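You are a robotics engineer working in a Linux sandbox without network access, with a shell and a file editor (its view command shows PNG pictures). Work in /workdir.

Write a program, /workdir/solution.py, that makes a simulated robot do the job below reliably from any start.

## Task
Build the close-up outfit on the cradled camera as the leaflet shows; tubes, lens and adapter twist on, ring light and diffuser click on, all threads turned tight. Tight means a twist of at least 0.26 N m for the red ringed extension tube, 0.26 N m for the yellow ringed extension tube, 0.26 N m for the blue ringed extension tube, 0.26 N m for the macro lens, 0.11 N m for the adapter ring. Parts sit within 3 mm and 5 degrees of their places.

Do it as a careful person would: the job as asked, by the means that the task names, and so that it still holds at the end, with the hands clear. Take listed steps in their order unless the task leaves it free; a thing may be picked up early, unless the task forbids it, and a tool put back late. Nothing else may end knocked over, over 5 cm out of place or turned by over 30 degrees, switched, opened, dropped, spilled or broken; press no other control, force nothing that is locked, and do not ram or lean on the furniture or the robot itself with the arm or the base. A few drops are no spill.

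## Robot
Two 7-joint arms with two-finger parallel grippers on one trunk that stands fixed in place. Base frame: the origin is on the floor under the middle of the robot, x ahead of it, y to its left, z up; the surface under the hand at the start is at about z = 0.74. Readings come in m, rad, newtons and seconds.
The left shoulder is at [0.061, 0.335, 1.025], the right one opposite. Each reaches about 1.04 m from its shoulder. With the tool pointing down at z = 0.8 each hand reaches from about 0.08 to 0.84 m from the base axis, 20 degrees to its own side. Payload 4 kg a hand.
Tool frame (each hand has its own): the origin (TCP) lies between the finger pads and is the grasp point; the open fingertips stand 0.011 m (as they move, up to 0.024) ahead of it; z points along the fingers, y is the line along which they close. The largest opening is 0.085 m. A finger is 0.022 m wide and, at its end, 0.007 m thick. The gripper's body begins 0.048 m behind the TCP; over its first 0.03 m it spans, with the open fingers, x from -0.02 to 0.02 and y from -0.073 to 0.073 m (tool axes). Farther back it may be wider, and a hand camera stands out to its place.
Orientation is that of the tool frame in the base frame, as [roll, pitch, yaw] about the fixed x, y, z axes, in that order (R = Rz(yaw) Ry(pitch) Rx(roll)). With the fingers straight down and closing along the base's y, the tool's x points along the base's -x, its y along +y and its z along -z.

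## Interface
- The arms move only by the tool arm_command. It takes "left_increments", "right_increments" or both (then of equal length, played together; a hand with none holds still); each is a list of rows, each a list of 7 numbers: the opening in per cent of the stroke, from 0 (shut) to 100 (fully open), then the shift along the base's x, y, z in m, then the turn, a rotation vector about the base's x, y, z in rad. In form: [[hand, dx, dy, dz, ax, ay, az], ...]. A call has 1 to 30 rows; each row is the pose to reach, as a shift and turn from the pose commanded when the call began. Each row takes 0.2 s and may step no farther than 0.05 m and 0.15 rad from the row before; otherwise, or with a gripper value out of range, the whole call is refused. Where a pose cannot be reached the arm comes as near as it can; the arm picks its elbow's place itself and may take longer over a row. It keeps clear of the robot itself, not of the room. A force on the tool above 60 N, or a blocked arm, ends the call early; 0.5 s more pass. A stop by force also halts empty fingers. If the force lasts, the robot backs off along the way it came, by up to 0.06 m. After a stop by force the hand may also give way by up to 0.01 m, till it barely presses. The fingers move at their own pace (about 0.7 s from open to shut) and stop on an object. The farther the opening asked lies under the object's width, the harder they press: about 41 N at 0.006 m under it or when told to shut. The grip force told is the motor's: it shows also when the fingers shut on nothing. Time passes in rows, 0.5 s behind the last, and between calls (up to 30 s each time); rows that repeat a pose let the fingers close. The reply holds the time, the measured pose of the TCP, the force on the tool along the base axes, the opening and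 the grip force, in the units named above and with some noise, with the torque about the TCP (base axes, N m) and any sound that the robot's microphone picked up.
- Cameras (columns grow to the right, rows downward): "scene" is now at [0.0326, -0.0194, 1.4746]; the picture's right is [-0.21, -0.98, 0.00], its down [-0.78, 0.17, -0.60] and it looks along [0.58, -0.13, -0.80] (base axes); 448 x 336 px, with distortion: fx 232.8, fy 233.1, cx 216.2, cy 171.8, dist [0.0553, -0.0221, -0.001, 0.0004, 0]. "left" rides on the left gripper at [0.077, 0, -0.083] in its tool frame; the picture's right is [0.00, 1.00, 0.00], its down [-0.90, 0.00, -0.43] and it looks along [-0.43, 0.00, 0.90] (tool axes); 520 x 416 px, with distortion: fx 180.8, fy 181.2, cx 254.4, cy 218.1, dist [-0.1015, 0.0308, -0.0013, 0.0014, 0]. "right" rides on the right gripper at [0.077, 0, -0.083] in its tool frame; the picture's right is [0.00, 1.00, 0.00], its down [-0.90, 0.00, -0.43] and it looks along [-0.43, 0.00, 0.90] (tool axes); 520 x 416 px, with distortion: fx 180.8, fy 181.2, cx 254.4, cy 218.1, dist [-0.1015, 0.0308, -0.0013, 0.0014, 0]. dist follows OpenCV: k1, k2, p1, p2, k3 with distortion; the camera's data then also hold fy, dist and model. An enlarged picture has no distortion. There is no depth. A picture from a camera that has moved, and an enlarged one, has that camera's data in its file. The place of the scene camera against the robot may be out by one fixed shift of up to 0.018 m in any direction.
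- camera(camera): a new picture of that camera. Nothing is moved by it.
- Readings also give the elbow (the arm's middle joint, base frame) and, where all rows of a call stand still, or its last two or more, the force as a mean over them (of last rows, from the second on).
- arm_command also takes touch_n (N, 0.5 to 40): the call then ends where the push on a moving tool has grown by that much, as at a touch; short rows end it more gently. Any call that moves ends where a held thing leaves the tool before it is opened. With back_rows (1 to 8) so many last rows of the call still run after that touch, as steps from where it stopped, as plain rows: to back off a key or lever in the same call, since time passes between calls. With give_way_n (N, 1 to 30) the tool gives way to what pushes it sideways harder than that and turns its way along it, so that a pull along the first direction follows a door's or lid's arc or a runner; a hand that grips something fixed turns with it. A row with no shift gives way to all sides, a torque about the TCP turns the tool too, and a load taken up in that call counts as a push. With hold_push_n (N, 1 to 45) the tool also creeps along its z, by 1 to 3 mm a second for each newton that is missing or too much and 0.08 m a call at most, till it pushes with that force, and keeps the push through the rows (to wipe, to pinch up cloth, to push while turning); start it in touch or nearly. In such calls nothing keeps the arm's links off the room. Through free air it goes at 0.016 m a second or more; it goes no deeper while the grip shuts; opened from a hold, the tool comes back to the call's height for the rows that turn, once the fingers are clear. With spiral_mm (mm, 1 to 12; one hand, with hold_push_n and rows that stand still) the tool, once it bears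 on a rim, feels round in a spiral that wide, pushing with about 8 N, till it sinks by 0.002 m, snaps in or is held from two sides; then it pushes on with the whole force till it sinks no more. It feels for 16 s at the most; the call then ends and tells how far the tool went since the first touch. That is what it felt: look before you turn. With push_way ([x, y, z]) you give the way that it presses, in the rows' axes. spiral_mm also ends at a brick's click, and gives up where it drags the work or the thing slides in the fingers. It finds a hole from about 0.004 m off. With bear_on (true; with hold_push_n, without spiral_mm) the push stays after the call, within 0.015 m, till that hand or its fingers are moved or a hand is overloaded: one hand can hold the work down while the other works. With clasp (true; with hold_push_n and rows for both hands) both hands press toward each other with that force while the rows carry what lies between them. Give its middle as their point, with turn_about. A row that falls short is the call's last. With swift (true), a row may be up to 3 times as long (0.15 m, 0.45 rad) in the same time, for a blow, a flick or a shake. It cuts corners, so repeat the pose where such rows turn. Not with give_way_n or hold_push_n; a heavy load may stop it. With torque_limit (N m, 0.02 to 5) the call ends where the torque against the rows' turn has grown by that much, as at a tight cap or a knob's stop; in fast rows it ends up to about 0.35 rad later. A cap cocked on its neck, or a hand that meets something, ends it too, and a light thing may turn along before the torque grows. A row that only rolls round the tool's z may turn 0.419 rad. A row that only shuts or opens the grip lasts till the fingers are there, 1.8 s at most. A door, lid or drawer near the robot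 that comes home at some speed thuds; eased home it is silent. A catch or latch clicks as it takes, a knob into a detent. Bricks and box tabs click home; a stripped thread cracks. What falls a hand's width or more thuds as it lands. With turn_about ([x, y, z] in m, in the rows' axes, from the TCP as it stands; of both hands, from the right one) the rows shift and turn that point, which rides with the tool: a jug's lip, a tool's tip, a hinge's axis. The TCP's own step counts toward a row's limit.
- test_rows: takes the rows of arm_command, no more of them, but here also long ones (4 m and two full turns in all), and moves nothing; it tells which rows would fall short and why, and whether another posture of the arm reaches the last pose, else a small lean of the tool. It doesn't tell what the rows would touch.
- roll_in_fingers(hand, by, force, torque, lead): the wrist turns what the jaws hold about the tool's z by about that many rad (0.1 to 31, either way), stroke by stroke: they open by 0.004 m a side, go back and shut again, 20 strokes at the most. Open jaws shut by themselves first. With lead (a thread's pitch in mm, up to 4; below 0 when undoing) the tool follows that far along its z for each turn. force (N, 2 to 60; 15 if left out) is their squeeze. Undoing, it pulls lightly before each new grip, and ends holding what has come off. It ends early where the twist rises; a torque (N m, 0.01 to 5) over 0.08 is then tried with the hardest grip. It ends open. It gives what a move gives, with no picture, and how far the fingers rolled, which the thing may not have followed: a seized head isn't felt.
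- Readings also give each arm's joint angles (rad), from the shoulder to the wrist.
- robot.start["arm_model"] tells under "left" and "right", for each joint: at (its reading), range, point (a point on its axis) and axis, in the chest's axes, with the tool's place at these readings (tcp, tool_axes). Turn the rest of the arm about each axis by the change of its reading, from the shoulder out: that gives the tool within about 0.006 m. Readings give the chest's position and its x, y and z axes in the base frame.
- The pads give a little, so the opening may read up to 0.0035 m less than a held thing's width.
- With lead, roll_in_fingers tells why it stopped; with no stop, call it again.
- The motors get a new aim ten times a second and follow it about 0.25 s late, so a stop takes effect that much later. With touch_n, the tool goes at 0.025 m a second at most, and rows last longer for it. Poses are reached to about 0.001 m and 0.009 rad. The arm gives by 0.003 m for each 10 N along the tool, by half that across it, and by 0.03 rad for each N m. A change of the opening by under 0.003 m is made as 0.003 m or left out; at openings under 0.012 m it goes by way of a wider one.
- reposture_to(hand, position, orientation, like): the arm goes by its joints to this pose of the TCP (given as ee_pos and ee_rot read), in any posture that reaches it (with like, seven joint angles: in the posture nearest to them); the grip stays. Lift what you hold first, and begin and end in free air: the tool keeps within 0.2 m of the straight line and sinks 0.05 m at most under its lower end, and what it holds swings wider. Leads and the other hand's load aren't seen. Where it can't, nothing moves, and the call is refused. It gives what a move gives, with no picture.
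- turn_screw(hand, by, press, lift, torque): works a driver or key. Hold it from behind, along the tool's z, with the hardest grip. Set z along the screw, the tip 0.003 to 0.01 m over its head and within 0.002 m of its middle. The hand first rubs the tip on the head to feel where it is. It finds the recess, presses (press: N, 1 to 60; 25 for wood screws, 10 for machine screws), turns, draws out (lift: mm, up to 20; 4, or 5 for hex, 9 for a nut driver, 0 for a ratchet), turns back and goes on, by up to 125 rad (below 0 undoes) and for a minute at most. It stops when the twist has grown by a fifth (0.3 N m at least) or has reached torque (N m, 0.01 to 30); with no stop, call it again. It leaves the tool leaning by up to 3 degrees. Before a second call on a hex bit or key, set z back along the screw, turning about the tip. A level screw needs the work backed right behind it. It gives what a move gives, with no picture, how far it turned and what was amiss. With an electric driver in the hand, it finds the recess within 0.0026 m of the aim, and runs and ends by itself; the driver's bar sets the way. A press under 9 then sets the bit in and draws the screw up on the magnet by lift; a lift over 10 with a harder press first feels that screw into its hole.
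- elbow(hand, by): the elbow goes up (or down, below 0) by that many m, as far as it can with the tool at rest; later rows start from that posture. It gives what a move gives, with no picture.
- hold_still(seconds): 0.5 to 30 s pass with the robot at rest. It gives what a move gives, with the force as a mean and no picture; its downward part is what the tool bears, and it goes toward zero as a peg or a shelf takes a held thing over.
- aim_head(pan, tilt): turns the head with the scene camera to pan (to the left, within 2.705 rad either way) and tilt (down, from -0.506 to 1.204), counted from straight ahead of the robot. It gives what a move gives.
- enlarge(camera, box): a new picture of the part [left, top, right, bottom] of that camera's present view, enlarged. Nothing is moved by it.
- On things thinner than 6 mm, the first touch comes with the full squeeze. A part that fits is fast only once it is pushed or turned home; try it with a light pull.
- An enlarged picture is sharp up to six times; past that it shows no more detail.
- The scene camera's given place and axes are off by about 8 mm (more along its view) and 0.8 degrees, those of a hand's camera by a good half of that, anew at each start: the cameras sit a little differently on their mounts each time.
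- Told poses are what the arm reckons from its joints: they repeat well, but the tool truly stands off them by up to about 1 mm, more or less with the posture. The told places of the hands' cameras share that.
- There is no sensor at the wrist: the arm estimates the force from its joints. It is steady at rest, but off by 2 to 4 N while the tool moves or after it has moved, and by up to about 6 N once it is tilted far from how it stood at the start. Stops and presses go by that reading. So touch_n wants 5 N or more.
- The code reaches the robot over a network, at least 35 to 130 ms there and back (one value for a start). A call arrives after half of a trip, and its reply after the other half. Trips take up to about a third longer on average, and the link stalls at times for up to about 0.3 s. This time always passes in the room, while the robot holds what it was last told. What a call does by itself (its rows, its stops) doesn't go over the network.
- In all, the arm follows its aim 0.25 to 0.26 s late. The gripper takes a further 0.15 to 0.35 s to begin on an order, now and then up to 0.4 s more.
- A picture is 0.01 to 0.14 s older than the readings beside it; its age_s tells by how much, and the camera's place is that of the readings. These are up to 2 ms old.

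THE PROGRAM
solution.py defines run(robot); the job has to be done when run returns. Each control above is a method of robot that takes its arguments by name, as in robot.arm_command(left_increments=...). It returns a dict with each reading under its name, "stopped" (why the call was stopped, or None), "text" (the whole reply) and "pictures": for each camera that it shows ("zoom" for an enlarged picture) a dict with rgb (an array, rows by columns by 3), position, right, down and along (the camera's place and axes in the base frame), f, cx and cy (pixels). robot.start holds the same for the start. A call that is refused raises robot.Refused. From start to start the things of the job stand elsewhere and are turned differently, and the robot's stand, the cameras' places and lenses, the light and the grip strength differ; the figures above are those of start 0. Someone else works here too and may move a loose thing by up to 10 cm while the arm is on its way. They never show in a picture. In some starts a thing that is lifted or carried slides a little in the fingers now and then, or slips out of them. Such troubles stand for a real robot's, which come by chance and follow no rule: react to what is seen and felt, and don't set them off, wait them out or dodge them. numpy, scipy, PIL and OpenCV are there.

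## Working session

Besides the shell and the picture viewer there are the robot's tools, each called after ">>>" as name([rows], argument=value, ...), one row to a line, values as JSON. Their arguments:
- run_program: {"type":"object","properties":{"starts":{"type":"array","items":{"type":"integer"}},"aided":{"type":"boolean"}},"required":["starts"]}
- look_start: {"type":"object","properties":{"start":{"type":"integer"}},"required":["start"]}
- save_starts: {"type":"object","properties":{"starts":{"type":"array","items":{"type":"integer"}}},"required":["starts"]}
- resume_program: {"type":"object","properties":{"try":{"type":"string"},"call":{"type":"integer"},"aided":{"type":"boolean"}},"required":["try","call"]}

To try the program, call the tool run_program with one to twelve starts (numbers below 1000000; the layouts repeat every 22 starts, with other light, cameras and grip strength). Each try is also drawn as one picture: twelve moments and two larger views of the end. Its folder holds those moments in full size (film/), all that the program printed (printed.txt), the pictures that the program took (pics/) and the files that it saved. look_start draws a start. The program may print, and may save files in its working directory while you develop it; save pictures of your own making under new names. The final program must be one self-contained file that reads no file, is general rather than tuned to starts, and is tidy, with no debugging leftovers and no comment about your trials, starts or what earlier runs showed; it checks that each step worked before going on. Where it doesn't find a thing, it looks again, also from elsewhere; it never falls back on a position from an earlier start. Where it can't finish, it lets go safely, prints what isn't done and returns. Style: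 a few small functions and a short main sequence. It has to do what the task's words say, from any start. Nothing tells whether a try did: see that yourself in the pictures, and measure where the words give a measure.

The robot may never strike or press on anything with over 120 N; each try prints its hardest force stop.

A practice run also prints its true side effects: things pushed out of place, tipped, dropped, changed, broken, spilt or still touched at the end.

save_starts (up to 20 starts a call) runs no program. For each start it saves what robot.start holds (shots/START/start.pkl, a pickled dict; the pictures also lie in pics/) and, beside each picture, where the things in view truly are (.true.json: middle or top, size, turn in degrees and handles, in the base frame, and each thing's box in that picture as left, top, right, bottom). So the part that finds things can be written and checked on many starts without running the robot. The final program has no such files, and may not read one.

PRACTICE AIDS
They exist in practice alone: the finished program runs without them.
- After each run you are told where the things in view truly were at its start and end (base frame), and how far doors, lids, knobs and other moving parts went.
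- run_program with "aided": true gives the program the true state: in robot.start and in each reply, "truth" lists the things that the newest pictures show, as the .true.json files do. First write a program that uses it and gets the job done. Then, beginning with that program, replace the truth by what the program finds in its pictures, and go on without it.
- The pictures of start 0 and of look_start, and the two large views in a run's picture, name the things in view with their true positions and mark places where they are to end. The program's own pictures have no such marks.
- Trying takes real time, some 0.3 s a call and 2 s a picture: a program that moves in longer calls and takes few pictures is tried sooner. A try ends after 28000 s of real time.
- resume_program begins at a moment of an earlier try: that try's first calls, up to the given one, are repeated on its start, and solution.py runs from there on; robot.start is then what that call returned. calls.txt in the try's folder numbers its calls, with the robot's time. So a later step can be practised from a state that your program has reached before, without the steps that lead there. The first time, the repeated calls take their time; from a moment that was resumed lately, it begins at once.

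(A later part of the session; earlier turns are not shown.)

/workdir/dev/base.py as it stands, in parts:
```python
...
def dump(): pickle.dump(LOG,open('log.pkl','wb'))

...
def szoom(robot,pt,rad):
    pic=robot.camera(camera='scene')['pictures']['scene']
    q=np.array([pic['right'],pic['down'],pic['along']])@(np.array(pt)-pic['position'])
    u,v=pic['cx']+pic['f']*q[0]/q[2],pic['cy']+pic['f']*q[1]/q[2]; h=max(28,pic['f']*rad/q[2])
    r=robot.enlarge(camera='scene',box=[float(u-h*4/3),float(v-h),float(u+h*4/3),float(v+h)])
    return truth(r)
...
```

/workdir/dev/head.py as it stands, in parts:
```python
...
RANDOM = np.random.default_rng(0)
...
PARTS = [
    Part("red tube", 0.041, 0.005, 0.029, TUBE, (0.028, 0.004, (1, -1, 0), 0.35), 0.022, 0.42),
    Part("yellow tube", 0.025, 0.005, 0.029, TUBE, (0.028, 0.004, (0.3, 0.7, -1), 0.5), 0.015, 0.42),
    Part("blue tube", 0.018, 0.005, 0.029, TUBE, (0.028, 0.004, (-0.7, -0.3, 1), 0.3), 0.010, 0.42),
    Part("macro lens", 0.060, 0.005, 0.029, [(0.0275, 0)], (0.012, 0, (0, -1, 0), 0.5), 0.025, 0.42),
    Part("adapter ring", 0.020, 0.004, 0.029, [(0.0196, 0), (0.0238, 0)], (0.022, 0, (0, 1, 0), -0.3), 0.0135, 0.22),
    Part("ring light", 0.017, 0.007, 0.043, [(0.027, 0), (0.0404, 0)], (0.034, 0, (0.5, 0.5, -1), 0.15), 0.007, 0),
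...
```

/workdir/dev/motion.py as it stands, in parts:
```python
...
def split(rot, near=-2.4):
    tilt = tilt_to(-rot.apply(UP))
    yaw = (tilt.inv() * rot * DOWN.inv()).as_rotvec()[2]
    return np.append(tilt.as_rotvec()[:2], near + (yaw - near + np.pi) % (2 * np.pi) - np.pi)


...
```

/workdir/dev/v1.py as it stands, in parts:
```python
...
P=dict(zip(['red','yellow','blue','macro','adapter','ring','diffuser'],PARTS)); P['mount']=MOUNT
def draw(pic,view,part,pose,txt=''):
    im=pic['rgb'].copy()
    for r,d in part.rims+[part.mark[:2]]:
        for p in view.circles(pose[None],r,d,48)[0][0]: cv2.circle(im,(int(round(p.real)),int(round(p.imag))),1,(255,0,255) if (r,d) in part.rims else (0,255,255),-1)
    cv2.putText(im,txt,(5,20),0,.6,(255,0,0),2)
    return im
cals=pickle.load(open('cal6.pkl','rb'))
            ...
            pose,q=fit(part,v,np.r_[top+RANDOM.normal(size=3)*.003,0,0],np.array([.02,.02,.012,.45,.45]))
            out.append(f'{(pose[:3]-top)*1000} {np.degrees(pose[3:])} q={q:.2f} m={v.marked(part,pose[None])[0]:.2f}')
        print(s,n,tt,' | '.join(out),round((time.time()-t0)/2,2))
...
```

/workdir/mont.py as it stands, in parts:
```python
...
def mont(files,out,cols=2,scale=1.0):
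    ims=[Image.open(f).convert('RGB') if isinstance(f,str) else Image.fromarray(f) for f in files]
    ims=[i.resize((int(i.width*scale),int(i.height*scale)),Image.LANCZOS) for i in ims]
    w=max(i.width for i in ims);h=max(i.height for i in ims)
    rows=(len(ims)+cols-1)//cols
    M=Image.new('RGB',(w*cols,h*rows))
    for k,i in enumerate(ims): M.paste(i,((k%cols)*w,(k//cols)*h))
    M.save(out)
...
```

View /workdir/pics/a.png

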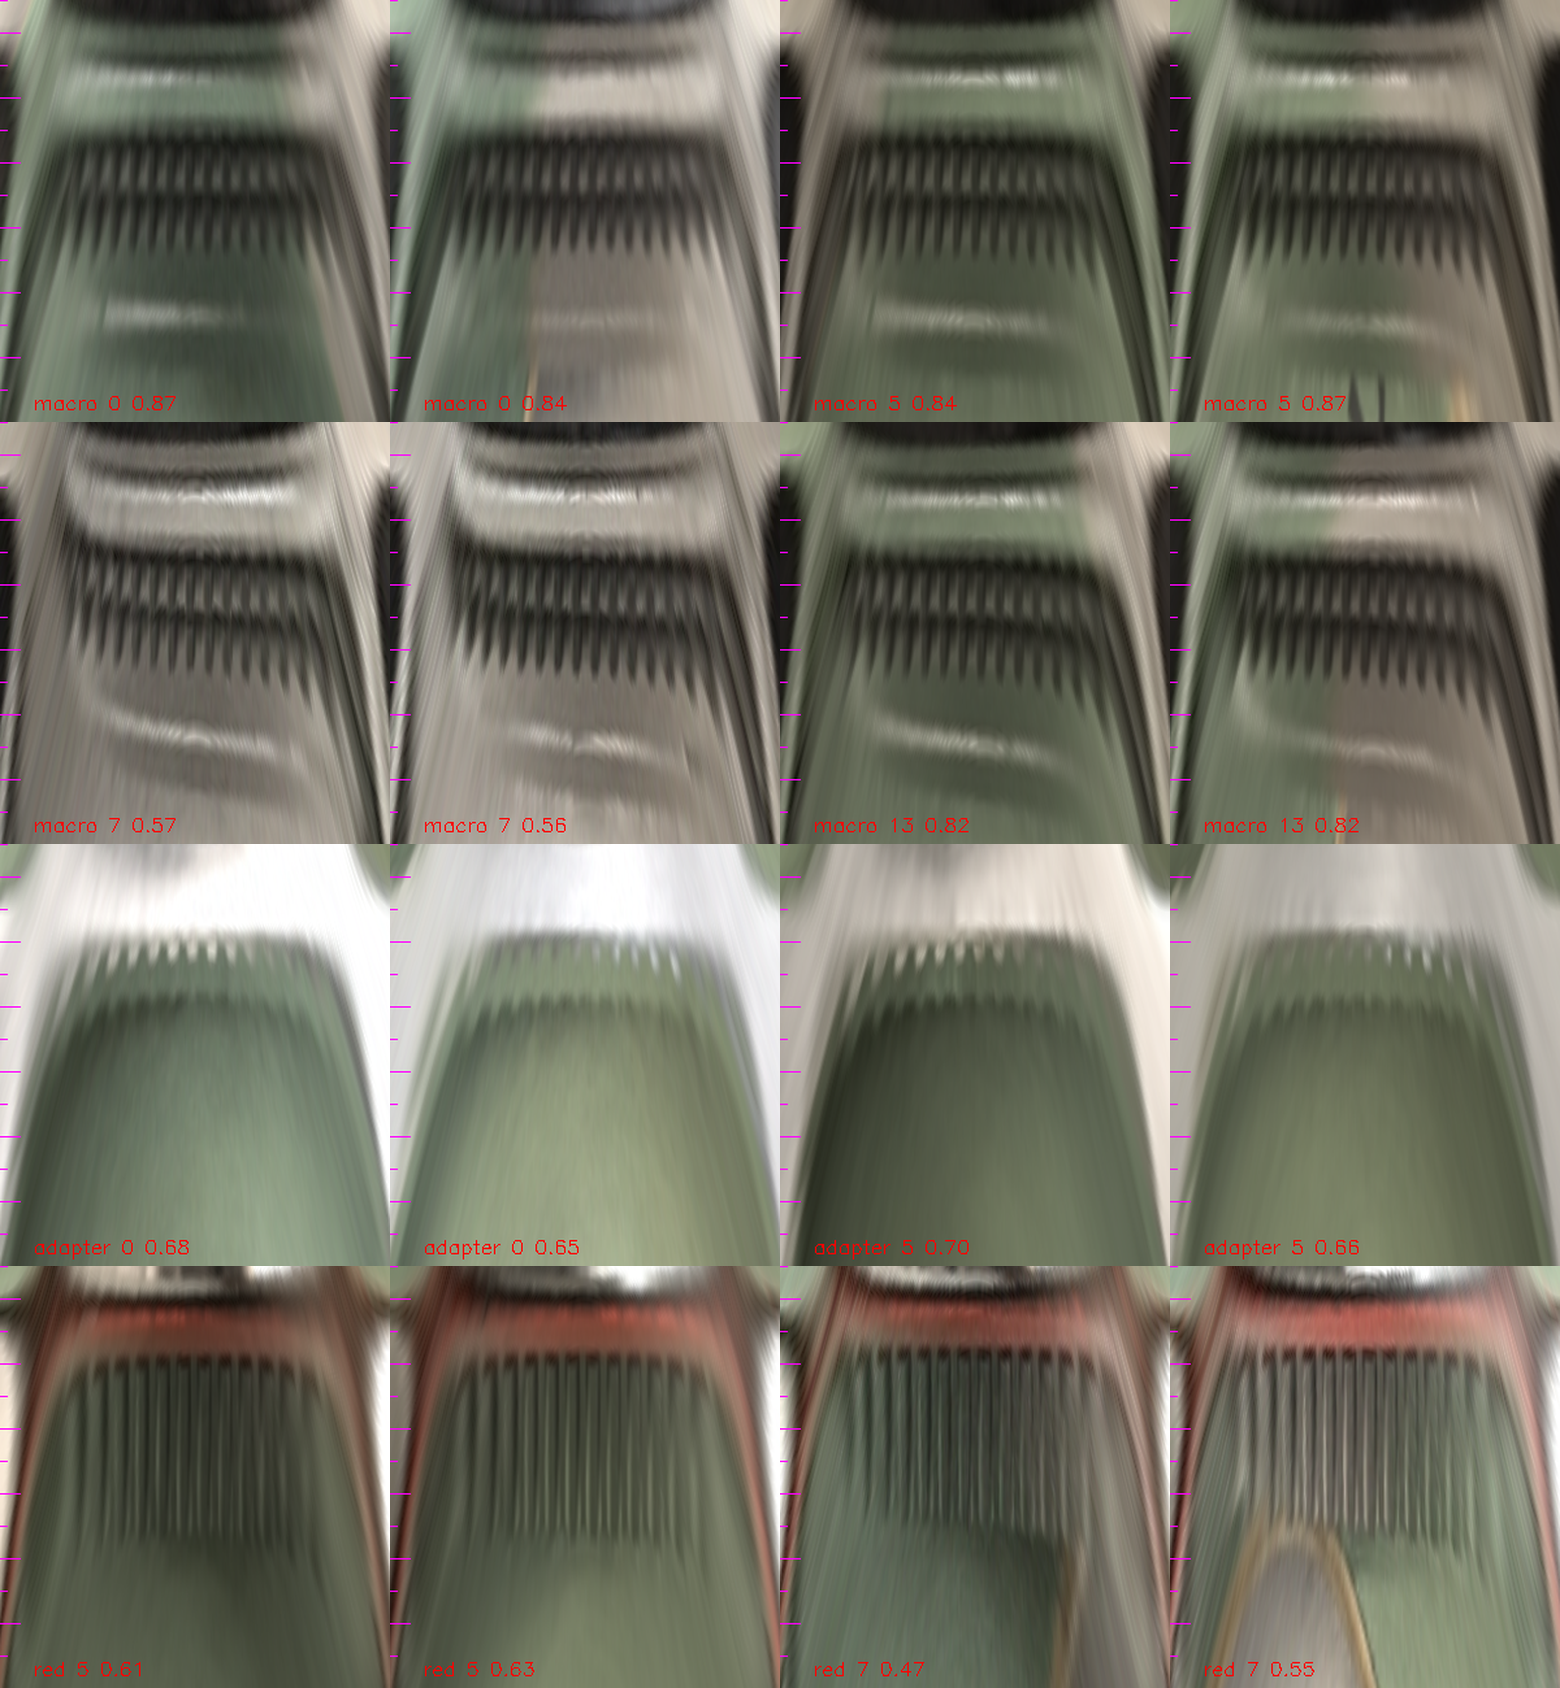

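```bash
cd /workdir/dev && python3 - <<'E'
s=open('head.py').read()
s=s.replace('(0.028, 0.004,','(0.028, 0.005,').replace('[(0.0275, 0)]','[(0.0275, 0), (0.0278, 0.0155)]').replace('[(0.0196, 0), (0.0238, 0)]','[(0.0196, 0), (0.0238, 0), (0.028, 0.0085)]')
open('head.py','w').write(s)
E
cat > vision.py <<'E'


def tilt(pose):
    """A pose is the middle of a part's top and the x and y of the turn that tilts its axis."""
    return Rot.from_rotvec(np.insert(pose[..., 3:5], 2, 0, axis=-1))


def sample(image, pixels):
    return np.concatenate([cv2.remap(image, np.float32(rows.real), np.float32(rows.imag), cv2.INTER_LINEAR)
                           for rows in np.array_split(pixels, len(pixels) // 30000 + 1)])


class View:
    """An enlarged picture, with the camera's place corrected by its mounting error. Pixels are column + i row."""

    def __init__(self, picture, error):
        axes = Rot.from_matrix(np.transpose([picture[key] for key in ("right", "down", "along")]))
        self.eye = picture["position"] + axes.apply(error[:3])
        self.axes = (axes * Rot.from_rotvec(error[3:])).as_matrix()
        self.f, self.middle = picture["f"], picture["cx"] + 1j * picture["cy"]
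        self.colour = cv2.GaussianBlur(np.float32(np.log((picture["rgb"] + 30.0) / 160)), (0, 0), 0.7)
        edges = ((cv2.Sobel(self.colour, -1, 1, 0) + 1j * cv2.Sobel(self.colour, -1, 0, 1)) ** 2).sum(axis=2)
        edges /= cv2.dilate(abs(edges), np.ones((5, 5))) + 8 * np.median(abs(edges))
        self.edges = np.dstack([edges.real, edges.imag])

    def outline(self, circles, poses, count):
        """The pixels of a part's circles at each pose, their normals in the picture, and which are in sight."""
        radius, depth = np.repeat(circles, count, axis=0).T
        angles = np.arange(len(radius)) * 2 * np.pi / count
        turns = self.axes.T @ tilt(poses).as_matrix()
        spokes = turns[..., :2] @ [np.cos(angles), np.sin(angles)]
        points = ((poses[:, :3] - self.eye) @ self.axes)[..., None] - depth * turns[..., 2:] + radius * spokes
        pixels = self.middle + self.f * (points[:, 0] + 1j * points[:, 1]) / points[:, 2]
        loops = pixels.reshape(len(poses), -1, count)
        normals = 1j * (np.roll(loops, 1, axis=2) - np.roll(loops, -1, axis=2)).reshape(pixels.shape)
        return pixels, normals / abs(normals), ((points * spokes).sum(axis=1) < 0) | (depth == 0)

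    def edge(self, pixels, normals, blur):
        found = sample(cv2.GaussianBlur(self.edges, (0, 0), blur) * np.hypot(1, blur), pixels)
        return -((found[..., 0] + 1j * found[..., 1]) * normals.conj() ** 2).real * -1

    def marked(self, part, poses, blur):
        radius, depth, weights, least = part.mark
        likeness = np.clip((self.colour @ np.float32(weights) - least) * 5 + 0.5, 0, 1)
        values = sample(cv2.dilate(likeness, np.ones((int(blur * 2) | 1,) * 2)), self.outline([(radius, depth)], poses, 16)[0])
        return np.sort(values, axis=1)[:, -3 if depth else 0:].mean(axis=1)

    def merit(self, part, poses, blur, count):
        pixels, normals, seen = self.outline(part.rims, poses, count)
        return (self.edge(pixels, normals, blur) * seen).sum(axis=1) / seen.sum(axis=1) * (0.4 + 0.6 * self.marked(part, poses, blur))

    def pull(self, part, poses, reach):
        """One least-squares step that draws the rims onto the edges within reach pixels."""
        pixels, normals, seen = self.outline(part.rims, poses, 64)
        steps = np.linspace(-reach, reach, 11)
        strength = np.array([self.edge(pixels + step * normals, normals, 0.4).clip(1e-3) ** 2 for step in steps])
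        strength *= np.exp(-2 * (steps / reach) ** 2)[:, None, None]
        offsets = np.tensordot(steps, strength, 1) / strength.sum(axis=0)
        units = np.diag([1e-3, 1e-3, 1e-3, 0.03, 0.03])
        slopes = np.stack([((self.outline(part.rims, poses + unit / 100, 64)[0] - pixels) / normals).real * 100 for unit in units], 1)
        weighted = slopes * (seen * np.sqrt(strength.max(axis=0)))[:, None]
        change = np.linalg.solve(weighted @ slopes.transpose(0, 2, 1) + 0.1 * np.eye(5), weighted @ offsets[..., None])
        return poses + change[..., 0] @ units


def fit(part, view, guess, spread, draws=15000):
    """The pose within guess +- spread that best lays the part's rims on the picture's edges, and its merit."""
    scale = view.f / np.linalg.norm(guess[:3] - view.eye)
    poses = guess + RANDOM.uniform(-1, 1, (draws, 5)) * spread
    for size, keep in ((0.003, 1000), (0.0015, 400), (0.001, 60)):
        best = poses[np.argsort(-view.merit(part, poses, size * scale, 20))[:keep]]
        poses = np.repeat(best, 8000 // keep, axis=0)
        poses = np.clip(poses + RANDOM.normal(size=poses.shape) * size * [0.5, 0.5, 1, 30, 30], guess - spread, guess + spread)
    for size in np.geomspace(0.003, 0.0005, 12):
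        best = np.clip(view.pull(part, best, max(2, size * scale)), guess - spread, guess + spread)
    merits = view.merit(part, best, 0.5, 64)
    return best[merits.argmax()], merits.max()
E
sed -i 's/view.circles(pose\[None\],r,d,48)/view.outline([(r,d)],pose[None],48)/; s/v.marked(part,pose\[None\])/v.marked(part,pose[None],0.5)/' v1.py; python3 v1.py 0 13
```

```text
0 mount 0 [0.02 0.09 0.39] [0.39 0.11] q=0.67 m=1.00 | [0.01 0.09 0.39] [0.39 0.1 ] q=0.67 m=1.00 0.26
0 mount 0 [-0.92  0.57 -0.04] [-0.55  0.84] q=0.61 m=0.89 | [-0.93  0.58 -0.03] [-0.55  0.83] q=0.61 m=0.89 0.23
0 mount 0 [-0.14  0.16  1.  ] [-0.3   0.33] q=0.81 m=1.00 | [-0.14  0.16  0.99] [-0.3   0.33] q=0.81 m=1.00 0.23
0 mount 0 [ 0.13 -0.25  0.73] [ 0.03 -1.05] q=0.69 m=0.91 | [ 0.13 -0.25  0.73] [ 0.03 -1.05] q=0.69 m=0.91 0.22
0 mount 0 [ 0.29 -0.2   0.54] [-0.33 -0.71] q=0.69 m=0.93 | [ 0.29 -0.2   0.54] [-0.33 -0.72] q=0.69 m=0.93 0.23
0 red 14 [0.19 5.45 0.56] [-14.64  -1.11] q=0.44 m=0.44 | [0.19 5.45 0.56] [-14.64  -1.11] q=0.44 m=0.44 0.21
0 red 14 [-1.54  5.8   0.23] [-14.09  -0.16] q=0.29 m=0.10 | [-1.54  5.81  0.24] [-14.08  -0.16] q=0.29 m=0.10 0.2
0 yellow 0 [0.08 0.66 0.7 ] [0.14 0.08] q=0.65 m=0.90 | [0.07 0.66 0.7 ] [0.14 0.08] q=0.65 m=0.90 0.22
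0 yellow 0 [-1.05  1.57  0.82] [0.06 0.15] q=0.70 m=0.98 | [-1.05  1.57  0.82] [0.06 0.15] q=0.70 m=0.98 0.2
0 blue 0 [-0.14  0.89  0.37] [ 0.95 -0.46] q=0.49 m=0.49 | [-0.14  0.89  0.37] [ 0.95 -0.46] q=0.49 m=0.49 0.21
0 blue 0 [-1.13  1.37  0.38] [0.37 0.11] q=0.49 m=0.49 | [-1.13  1.37  0.38] [0.37 0.11] q=0.49 m=0.49 0.2
0 diffuser 0 [0.04 0.92 0.93] [ 0.22 -0.18] q=0.82 m=1.00 | [0.04 0.92 0.93] [ 0.22 -0.18] q=0.82 m=1.00 0.2
0 diffuser 0 [-0.89  1.56  1.6 ] [0.44 0.32] q=0.82 m=1.00 | [-0.89  1.56  1.6 ] [0.44 0.32] q=0.82 m=1.00 0.2
0 adapter 0 [ 1.98  0.77 -9.3 ] [ 5.85 -2.25] q=0.36 m=0.97 | [6.09 2.85 9.64] [ 9.03 10.23] q=0.42 m=1.00 0.28
0 adapter 0 [-0.74  1.41  0.74] [0.13 0.17] q=0.64 m=1.00 | [-0.74  1.41  0.74] [0.12 0.18] q=0.64 m=1.00 0.28
0 ring 9 [ 0.76 -0.24  1.84] [9.57 0.03] q=0.56 m=0.58 | [ 0.76 -0.24  1.84] [9.57 0.03] q=0.56 m=0.58 0.21
0 ring 9 [-0.63  0.28  1.22] [9.75 0.6 ] q=0.57 m=0.61 | [-0.62  0.28  1.22] [9.75 0.6 ] q=0.57 m=0.61 0.22
0 macro 0 [ 0.3   1.5  -1.04] [-3.44  5.67] q=0.69 m=1.00 | [-0.62  0.94 -0.26] [ 0.02 -0.02] q=0.83 m=1.00 0.22
0 macro 0 [-1.81  1.79 -0.8 ] [-5.46 -3.35] q=0.71 m=1.00 | [-1.81  1.8  -0.8 ] [-5.47 -3.35] q=0.71 m=1.00 0.24
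13 mount 0 [ 0.24 -0.3  -1.46] [-0.23  0.87] q=0.67 m=0.92 | [ 0.24 -0.3  -1.46] [-0.23  0.87] q=0.67 m=0.92 0.23
13 mount 0 [ 0.07  0.5  -6.88] [-2.26  0.19] q=0.25 m=0.75 | [-1.52  1.9  -5.15] [-0.47 -2.19] q=0.27 m=0.75 0.22
13 mount 0 [ 0.08 -0.04 -0.66] [0.96 0.11] q=0.81 m=1.00 | [ 0.08 -0.04 -0.69] [0.95 0.08] q=0.81 m=1.00 0.24
13 mount 0 [ 0.16 -0.1  -0.32] [0.63 0.1 ] q=0.60 m=0.73 | [ 0.16 -0.1  -0.32] [0.63 0.1 ] q=0.60 m=0.73 0.23
13 mount 0 [-0.17  0.3  -4.94] [ -3.63 -10.77] q=0.33 m=0.69 | [-0.43  0.23 -0.52] [ 0.13 -1.12] q=0.58 m=0.69 0.23
13 red 0 [0.14 0.44 0.19] [ 0.5  -0.15] q=0.41 m=0.27 | [0.14 0.44 0.19] [ 0.5  -0.15] q=0.41 m=0.27 0.23
13 red 0 [-0.68  0.3  -0.15] [-0.48  1.15] q=0.60 m=0.73 | [-0.67  0.3  -0.16] [-0.48  1.14] q=0.60 m=0.73 0.21
13 yellow 16 [-0.35  2.93 -2.38] [-13.52   0.62] q=0.59 m=0.81 | [-0.35  2.92 -2.31] [-13.58   0.62] q=0.59 m=0.80 0.21
13 blue 0 [-0.3  -0.57 -0.17] [ 1.18 -0.45] q=0.31 m=0.00 | [-0.3  -0.57 -0.17] [ 1.18 -0.45] q=0.31 m=0.00 0.21
13 blue 0 [-0.82  0.07 -0.09] [0.36 0.99] q=0.50 m=0.44 | [-0.82  0.08 -0.09] [0.36 0.99] q=0.50 m=0.44 0.22
13 diffuser 0 [0.13 0.14 0.45] [ 1.41 -0.28] q=0.79 m=1.00 | [0.14 0.14 0.45] [ 1.41 -0.27] q=0.79 m=1.00 0.2
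13 diffuser 0 [-0.83  0.6   0.32] [0.36 1.14] q=0.79 m=1.00 | [-0.83  0.6   0.32] [0.36 1.14] q=0.79 m=1.00 0.21
13 adapter 0 [0.25 0.48 0.51] [ 1.33 -0.82] q=0.64 m=1.00 | [0.25 0.48 0.52] [ 1.32 -0.81] q=0.64 m=1.00 0.28
13 adapter 0 [ -3.62   6.08 -14.85] [ -9.05 -15.58] q=0.24 m=0.84 | [-7.85  6.49 13.61] [ 2.61 -9.84] q=0.34 m=1.00 0.31
13 ring 9 [ 0.35 -0.98  1.38] [10.5  -0.37] q=0.66 m=0.74 | [ 0.35 -0.98  1.38] [10.5  -0.37] q=0.66 m=0.74 0.19
13 ring 9 [ 0.12 -1.34  1.62] [9.69 0.94] q=0.64 m=0.72 | [ 0.12 -1.34  1.62] [9.69 0.94] q=0.64 m=0.72 0.18
13 macro 0 [ 8.17  1.72 -5.  ] [-0.36 13.33] q=0.39 m=1.00 | [ 8.49  1.69 -4.16] [-0.85 12.72] q=0.38 m=0.98 0.2
13 macro 0 [-6.17 10.83  0.03] [-21.51  -1.25] q=0.38 m=1.00 | [-6.3 10.8  0.3] [-21.46  -1.09] q=0.38 m=1.00 0.19
```

```bash
cd /workdir/dev && python3 - <<'E'
s=open('vision.py').read()
old=s[s.index("        self.colour = cv2"):s.index("    def outline")]
new='''        self.colour = np.float32(np.log((picture["rgb"] + 30.0) / 160))
        self.fields = {}

    def field(self, blur):
        """Edges at this blur, weak and strong alike, as vectors at twice the angle of their normals."""
        if blur not in self.fields:
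            soft = cv2.GaussianBlur(self.colour, (0, 0), blur)
            edges = ((cv2.Sobel(soft, -1, 1, 0) + 1j * cv2.Sobel(soft, -1, 0, 1)) ** 2).sum(axis=2)
            edges /= cv2.dilate(abs(edges), np.ones((2 * int(blur * WIN + 1) + 1,) * 2)) + (FLOOR / (blur + 0.5)) ** 2
            self.fields[blur] = np.dstack([edges.real, edges.imag])
        return self.fields[blur]

'''
s=s.replace(old,new)
old=s[s.index("        found = sample(cv2"):s.index("    def marked")]
s=s.replace(old,'''        found = sample(self.field(blur), pixels)
        return ((found[..., 0] + 1j * found[..., 1]) * normals.conj() ** 2).real

''')
s=s.replace("normals, 0.4)","normals, 0.8)").replace("best, 0.5, 64","best, 0.8, 64")
s=s.replace("for size, keep in ((0.003, 1000), (0.0015, 400), (0.001, 60)):","for size, keep in STAGES:").replace("np.geomspace(0.003, 0.0005, 12)","np.geomspace(R0, 0.0005, 12)")
open('vision.py','w').write("WIN=1.5;FLOOR=0.5;STAGES=((0.002, 1000), (0.0012, 400), (0.0007, 60));R0=0.002\n"+s)
E
cat > bench.py <<'E'
exec(open('v1.py').read().split("if __name__")[0])
import os
def build():
    B=[]
    for s in cals:
        for l in pickle.load(open(f'../runs/014_start{s}/log.pkl','rb')):
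            n=l['tag']
            if n not in P: continue
            part=P[n]
            if n=='mount': top=cals[s][6:9]; tt=0
            else:
                t=l['truth'][n]; top=np.array(t['centre'])+[0,0,part.height/2]; tt=t['tilt']
            v=View(l['pic'],cals[s][:6])
            sp=np.array([.002,.002,.002,.03,.03]) if tt==0 else np.array([.008,.008,.004,.45,.45])
            pose,q=max((fit(part,v,np.r_[top,0,0],sp,3000) for k in range(1 if tt==0 else 4)),key=lambda a:a[1])
            B.append(dict(s=s,n=n,pic=l['pic'],cal=cals[s][:6],pose=pose,q=q))
    pickle.dump(B,open('bench.pkl','wb'))
if not os.path.exists('bench.pkl'): build()
B=pickle.load(open('bench.pkl','rb'))
def test(verbose=False,step=1):
    bad={}; t0=time.time(); qs={}
    for b in B[::step]:
        v=View(b['pic'],b['cal']); part=P[b['n']]
        g=np.r_[b['pose'][:3]+RANDOM.uniform(-1,1,3)*[.008,.008,.005],0,0]
        pose,q=fit(part,v,g,np.array([.015,.015,.008,.45,.45]))
        d=pose-b['pose']; qs.setdefault(b['n'],[]).append(q)
        if np.linalg.norm(d[:3])>.0012 or np.linalg.norm(d[3:])>.04:
            bad[b['n']]=bad.get(b['n'],0)+1
            if verbose: print(b['s'],b['n'],d[:3]*1000,np.degrees(d[3:]),round(q,2),round(b['q'],2))
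    print(bad,round((time.time()-t0)/len(B[::step]),2),{n:round(min(q),2) for n,q in qs.items()})
if __name__=='__main__':
    for a in sys.argv[1:]: exec(a); print(a); test(len(sys.argv)==2)
E
python3 bench.py "FLOOR=0.5"
```

```text
FLOOR=0.5
11 macro [-6.32 -2.05 -2.64] [  2.91 -12.54] 0.58 0.3
11 macro [-6.52 -4.78 -4.17] [ 14.87 -45.07] 0.81 0.35
{'macro': 2} 0.16 {'mount': np.float64(0.28), 'red': np.float64(0.29), 'yellow': np.float64(0.4), 'blue': np.float64(0.26), 'diffuser': np.float64(0.75), 'adapter': np.float64(0.56), 'ring': np.float64(0.51), 'macro': np.float64(0.58)}
```

```bash
cd /workdir/dev && cat > b2.py <<'E'
exec(open('bench.py').read().split("if __name__")[0])
ims=[]
for b in B:
    v=View(b['pic'],b['cal']); part=P[b['n']]
    g=np.r_[b['pose'][:3],0,0]
    pose,q=fit(part,v,g,np.array([.015,.015,.008,.45,.45]))
    m=v.marked(part,pose[None],0.5)[0]
    if q<0.5 or (b['s']==11 and b['n']=='macro'): ims.append(draw(b['pic'],v,part,pose,f"{b['s']} {b['n']} {q:.2f} m={m:.2f}"))
print(len(ims)); mont(ims[:24],'../pics/a.png',6,.6)
E
python3 b2.py
```

```text
Traceback (most recent call last):
  File "/workdir/dev/b2.py", line 1, in <module>
    exec(open('bench.py').read().split("if __name__")[0])
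    ~~~~^^^^^^^^^^^^^^^^^^^^^^^^^^^^^^^^^^^^^^^^^^^^^^^^^
  File "<string>", line 1
    exec(open('v1.py').read().split("
                                    ^
SyntaxError: unterminated string literal (detected at line 1)
```

View /workdir/pics/a.png

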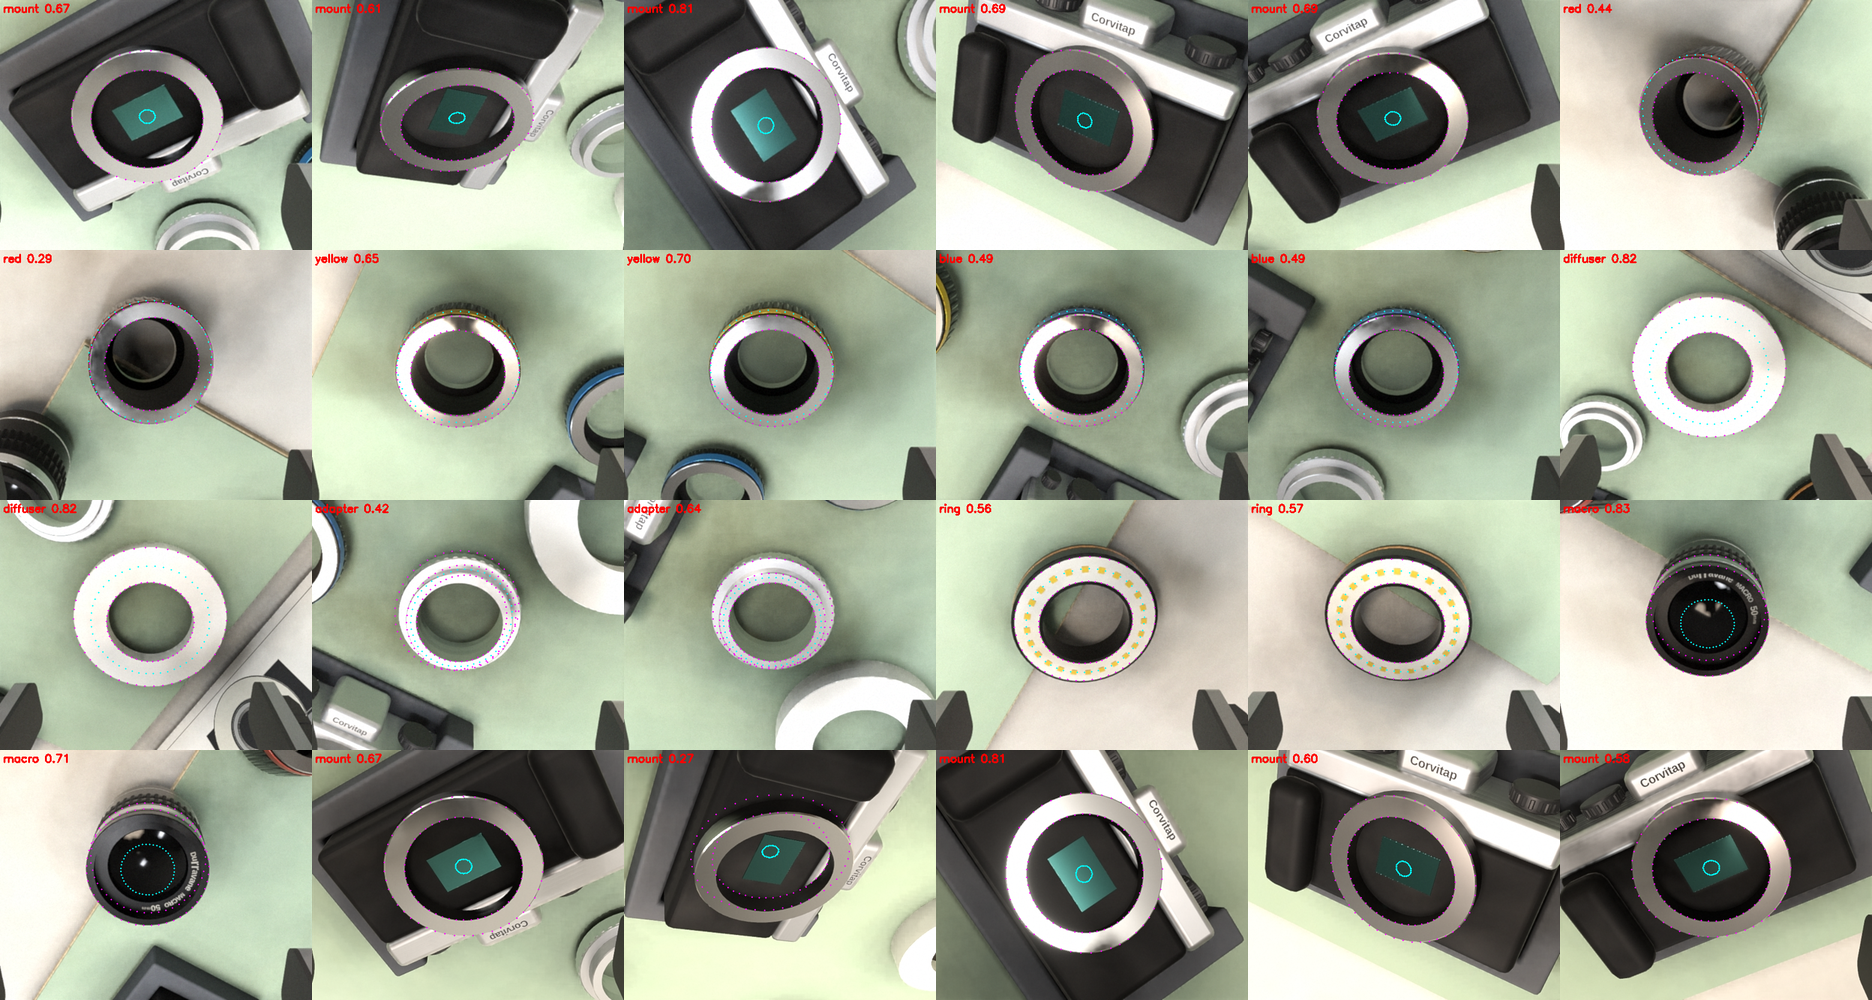

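```bash
cd /workdir/dev && sed -i '1s/.*/from bench import */' b2.py && python3 b2.py
```

```text
27
```

View /workdir/pics/a.png

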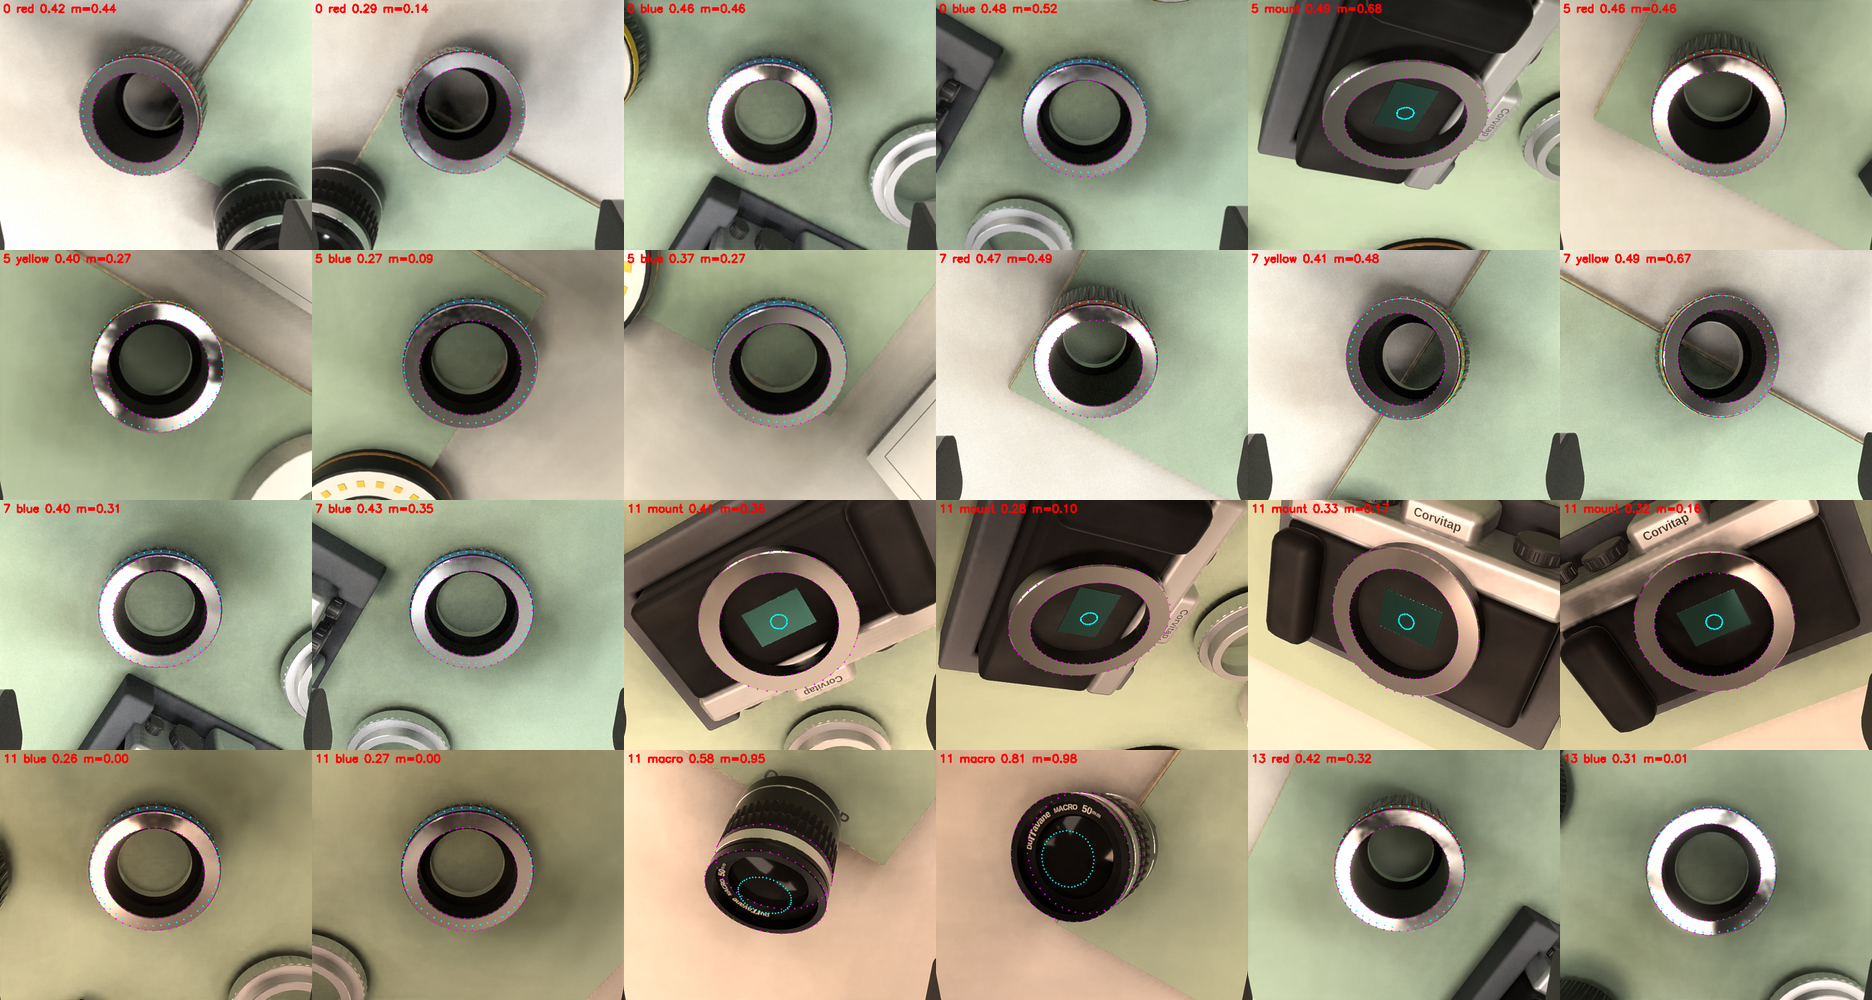

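```bash
cd /workdir && python3 - <<'E'
import json,glob
for s in range(22):
    T=json.load(open(glob.glob(f'shots/{s}/pics/*scene*.true.json')[0]))
    T=T if isinstance(T,list) else T.get('things',T)
    b=[t for t in T if 'board' in t['name']][0]
    l=[t for t in T if 'leaflet' in t['name'].lower() or 'outfit' in t['name'].lower()]
    ps=[t for t in T if any(k in t['name'] for k in ('tube','lens','adapter','ring light','diffuser'))]
    rel=[(round(t['centre'][0]-b['centre'][0],3),round(t['centre'][1]-b['centre'][1],3)) for t in ps]
    print(s,b['centre'][:2],[(round(t['centre'][0]-b['centre'][0],3),round(t['centre'][1]-b['centre'][1],3),t['size'],t['yaw']) for t in l],'x',min(r[0] for r in rel),max(r[0] for r in rel),'y',min(r[1] for r in rel),max(r[1] for r in rel),[ (t['name'][:4],t['tilt']) for t in ps if t['tilt']])
E
grep -h -o "fingers rolled.*" runs/01*/printed.txt | head -5; grep -h "roll" runs/012_start21/printed.txt | cut -c1-700 | head -4; cat dev/e6.py | head -60
```

```text
0 [0.615, -0.115] [] x -0.163 0.112 y -0.219 0.228 [('red ', 14), ('ring', 9)]
1 [0.615, -0.065] [] x -0.128 0.112 y -0.185 0.16 []
2 [0.615, -0.015] [] x -0.107 0.143 y -0.259 0.204 []
3 [0.615, -0.165] [] x -0.064 0.141 y -0.267 0.186 [('ring', 9)]
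4 [0.615, -0.065] [] x -0.161 0.143 y -0.198 0.208 [('red ', 19)]
5 [0.665, -0.165] [] x -0.138 0.141 y -0.199 0.162 []
6 [0.615, 0.035] [] x -0.155 0.112 y -0.205 0.159 []
7 [0.615, -0.065] [] x -0.119 0.112 y -0.262 0.216 [('yell', 23)]
8 [0.665, -0.015] [] x -0.083 0.112 y -0.206 0.208 []
9 [0.665, -0.115] [] x -0.125 0.112 y -0.176 0.266 []
10 [0.615, 0.035] [] x -0.126 0.112 y -0.2 0.204 []
11 [0.615, -0.065] [] x -0.178 0.112 y -0.195 0.242 [('macr', 25)]
12 [0.615, -0.115] [] x -0.114 0.114 y -0.19 0.201 []
13 [0.665, -0.015] [] x -0.157 0.09 y -0.217 0.222 [('yell', 16), ('ring', 9)]
14 [0.615, -0.015] [] x -0.123 0.112 y -0.212 0.205 [('ring', 11)]
15 [0.615, -0.065] [] x -0.139 0.128 y -0.205 0.219 [('blue', 18)]
16 [0.615, -0.015] [] x -0.099 0.132 y -0.152 0.187 []
17 [0.615, -0.015] [] x -0.126 0.144 y -0.228 0.142 [('macr', 16)]
18 [0.615, -0.065] [] x -0.146 0.121 y -0.243 0.191 [('ring', 10)]
19 [0.615, -0.065] [] x -0.137 0.144 y -0.183 0.219 [('red ', 22)]
20 [0.615, -0.015] [] x -0.159 0.142 y -0.209 0.226 [('red ', 15)]
21 [0.615, -0.115] [] x -0.152 0.116 y -0.2 0.193 []
fingers rolled: 12.566', 'strokes: 6', 'stopped: the twist at the wrist rose to the torque asked for']
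fingers rolled: 0.017', 'strokes: 2', 'stopped: the twist at the wrist rose to the torque asked for']
[roll_in_fingers] t=157.8 p=[ 0.54   -0.1198  0.9398] rot=[-0.0071 -0.0099  2.5706] F=[0.4, 1.6, 0.6] M=[-0.52, -0.05, -0.2] w=0.0691 ff=0.1 j7=-0.89 ['fingers rolled: 12.566', 'strokes: 6', 'stopped: the twist at the wrist rose to the torque asked for']
[roll_in_fingers] t=170.0 p=[ 0.54   -0.1197  0.9402] rot=[-0.0065 -0.0069  2.4856] F=[1.7, 0.6, -0.9] M=[-0.05, 0.19, -0.08] w=0.0716 ff=0.0 j7=-0.967 ['fingers rolled: 0.017', 'strokes: 2', 'stopped: the twist at the wrist rose to the torque asked for']
def run(robot):
    A=Arm(robot,'right'); A.op=85
    m=np.array([0.540,-0.119,0.932])
    A.move(m+[0,0,0.06],op=88,step=0.05)
    A.go(m+[0,0,0.06],yawR(-2.5),step=0.05)
    A.zoom(m,0.045,'adapter_on')
    for n,c,rm,H in [('ring',np.array([0.628,-0.315,0.765]),0.0337,0.017),('diffuser',np.array([0.727,-0.18,0.765]),0.0367,0.017)]:
        R=yawR(-1.57)
        g=c+[-rm,0,-0.007+tip(0.021)]
        A.move([g[0],g[1],m[2]+0.04],R,op=pct(0.04),step=0.05)
        A.go(g+[0,0,0.05],step=0.05)
        tell(robot,A,[n])
        A.zoom(c,0.06,n)
        A.go(g,step=0.025)
        A.move(op=0)
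        gg=m+(g-c)+[0,0,H]
        A.move([g[0]-0.02,g[1],gg[2]+0.02],step=0.05)
        A.zoom(A.p+(c-g),0.06,n+'_held')
        tell(robot,A,[n])
        A.move(gg+[0,0,0.02],step=0.05)
        A.go(gg+[0,0,0.003],step=0.02)
        A.zoom(A.p+(c-g),0.06,n+'_held')
        tell(robot,A,[n])
        A.move(gg+[0,0,-0.012],step=0.003,touch_n=6)
        print('sunk',A.p[2]-gg[2])
        tell(robot,A,[n])
        A.move(op=pct(0.034))
        A.move(A.cp+[0,0,0.03],step=0.05)
        T=tell(robot,A,[n])
        szoom(robot,m,0.07)
        top=T[n]['foot_top_z'][1]
        A.move([m[0],m[1],top+0.06],op=pct(0.062))
        A.zoom([m[0],m[1],top],0.06,n+'_loose')
        A.go([m[0],m[1],top+tip(0.062)+0.004])
        A.move(A.cp+[0,0,-0.012],step=0.003,touch_n=6)
        for f in (6,10,14,18,24,32,40):
            A.move(hold=2,hold_push_n=f,tag=str(f))
        T=tell(robot,A,[n,'adapter'])
        m[2]=T[n]['foot_top_z'][1]
        A.move(A.cp+[0,0,0.05])
        A.zoom(m,0.06,n+'_on')
        szoom(robot,m,0.07)
    dump()
```

```bash
cd /workdir && grep -h "arm_command" runs/010_start21/printed.txt | grep -v "\[\]$" | cut -c1-40,130-420 | head -12; grep -h "snap\|left the tool" runs/013_start21/printed.txt | cut -c1-30,130-420; cat dev/base.py | head -50; python3 - <<'E'
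import json,glob
for s in (0,1,5,7,13):
    T=json.load(open(glob.glob(f'shots/{s}/pics/*scene*.true.json')[0]))
    T=T if isinstance(T,list) else T.get('things',T)
    print([(t['name'],t.get('centre'),t.get('size'),t.get('yaw')) for t in T if not any(k in t['name'] for k in ('tube','lens','adapter','ring light','diffuser','lead','plug'))])
E
```

```text
[18] t=190.3 p=[ 0.5407 -0.118 j7=0.998 ['heard: snap']
[24] t=191.8 p=[ 0.5405 -0.118j7=1.002 ['stopped in row 3 (right hand): the held thing left the tool; the commanded pose is now the measured one']
[move] t=195.6 p=[ 0.54   -0.1j7=1.009 ['stopped in row 2 (right hand): the held thing left the tool; the commanded pose is now the measured one']
[24] t=224.2 p=[ 0.5404 -0.1187 j7=1.004 ['heard: snap']
[move] t=228.1 p=[ 0.5403 -0.1 j7=1.012 ['stopped in row 2 (right hand): the held thing left the tool; the commanded pose is now the measured one']
import numpy as np, pickle, os
from scipy.spatial.transform import Rotation as Rot
DOWN=Rot.from_euler('xyz',[np.pi,0,np.pi])
def yawR(a): return Rot.from_rotvec([0,0,a])*DOWN
np.set_printoptions(precision=4,suppress=True,linewidth=160)
LOG=[]
class Arm:
    def __init__(s,robot,h):
        s.robot=robot; s.h=h; s.r=robot.start; s.op=min(100,s.r[h+'_width']/0.085*100); s.sync()
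    @property
    def p(s): return np.array(s.r[s.h+'_ee_pos'])
    @property
    def R(s): return Rot.from_euler('xyz',s.r[s.h+'_ee_rot'])
    def sync(s): s.cp,s.cR=s.p,s.R
    def show(s,tag=''):
        r=s.r;h=s.h
        extra=[l for l in r['text'].split('\n') if not l.startswith(('left_','right_','chest','head pan','t:','left joints','right joints'))]
        print(f"[{tag}] t={r['t']} p={s.p} rot={(s.R*DOWN.inv()).as_rotvec()} F={r[h+'_force']} M={r[h+'_moment']} w={r[h+'_width']} ff={r[h+'_finger_force']} j7={r[h+'_joint angles'][6]} {[e[:110] for e in extra]}")
    def move(s,p=None,R=None,op=None,step=0.04,astep=0.14,hold=0,tag='move',**kw):
        p=s.cp if p is None else np.array(p,float); R=s.cR if R is None else R
        if op is not None: s.op=op
        d=p-s.cp; w=(R*s.cR.inv()).as_rotvec()
        n=int(max(1,np.ceil(np.linalg.norm(d)/step),np.ceil(np.linalg.norm(w)/astep)))
        n=min(n,30-hold)
        rows=[[s.op,*(d*k/n),*(w*k/n)] for k in range(1,n+1)]
        rows+=[rows[-1]]*hold
        s.r=s.robot.arm_command(**{s.h+'_increments':[[float(x) for x in r] for r in rows]},**kw)
        s.cp,s.cR=p,R
        s.show(tag)
        if 'out of reach' in s.r['text']: dump(); raise RuntimeError('reach')
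        if s.r['stopped'] or kw: s.sync()
        return s.r
    def go(s,p=None,R=None,op=None,**kw):
        p=s.cp if p is None else np.array(p,float); R=s.cR if R is None else R
        s.move(p,R,op,**kw)
        for k in range(2):
            if np.linalg.norm(s.p-p)<0.0004: break
            s.sync(); s.move(p,R,tag='fix')
    def call(s,name,**kw):
        s.r=getattr(s.robot,name)(**kw); s.show(name); s.sync(); return s.r
    def zoom(s,pt,rad,tag=''):
        R=s.R.as_matrix(); c=s.p+R@[0.077,0,-0.083]
        ax=np.array([[0,1,0],[-0.9033,0,-0.4292],[-0.4292,0,0.9033]])@R.T
        q=ax@(np.array(pt)-c); u=254.4+180.8*q[0]/q[2]; v=218.1+180.8*q[1]/q[2]
        hh=max(36,180.8*rad/q[2]); 
        r=s.robot.enlarge(camera=s.h,box=[float(max(0,u-hh*1.25)),float(max(0,v-hh)),float(min(520,u+hh*1.25)),float(min(416,v+hh))])
        LOG.append(dict(tag=tag,hand=s.h,pic=r['pictures']['zoom'],p=s.p,R=R,truth=r.get('truth'),keys=list(r)))
        return r
def truth(r): 
    T=r['truth']
[('cradled camera body', [0.547, -0.115, 0.774], [0.108, 0.074, 0.044], -90.0), ('close-up work board', [0.615, -0.115, 0.755], [0.42, 0.33, 0.03], -90.0)]
[('cradled camera body', [0.547, -0.065, 0.774], [0.108, 0.074, 0.044], -90.0), ('close-up work board', [0.615, -0.065, 0.755], [0.42, 0.33, 0.03], -90.0)]
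[('cradled camera body', [0.597, -0.165, 0.774], [0.108, 0.074, 0.044], -90.0), ('close-up work board', [0.665, -0.165, 0.755], [0.42, 0.33, 0.03], -90.0)]
[('cradled camera body', [0.547, -0.065, 0.774], [0.108, 0.074, 0.044], -90.0), ('close-up work board', [0.615, -0.065, 0.755], [0.42, 0.33, 0.03], -90.0)]
[('cradled camera body', [0.597, -0.015, 0.774], [0.108, 0.074, 0.044], -90.0), ('close-up work board', [0.665, -0.015, 0.755], [0.42, 0.33, 0.03], -90.0)]
```

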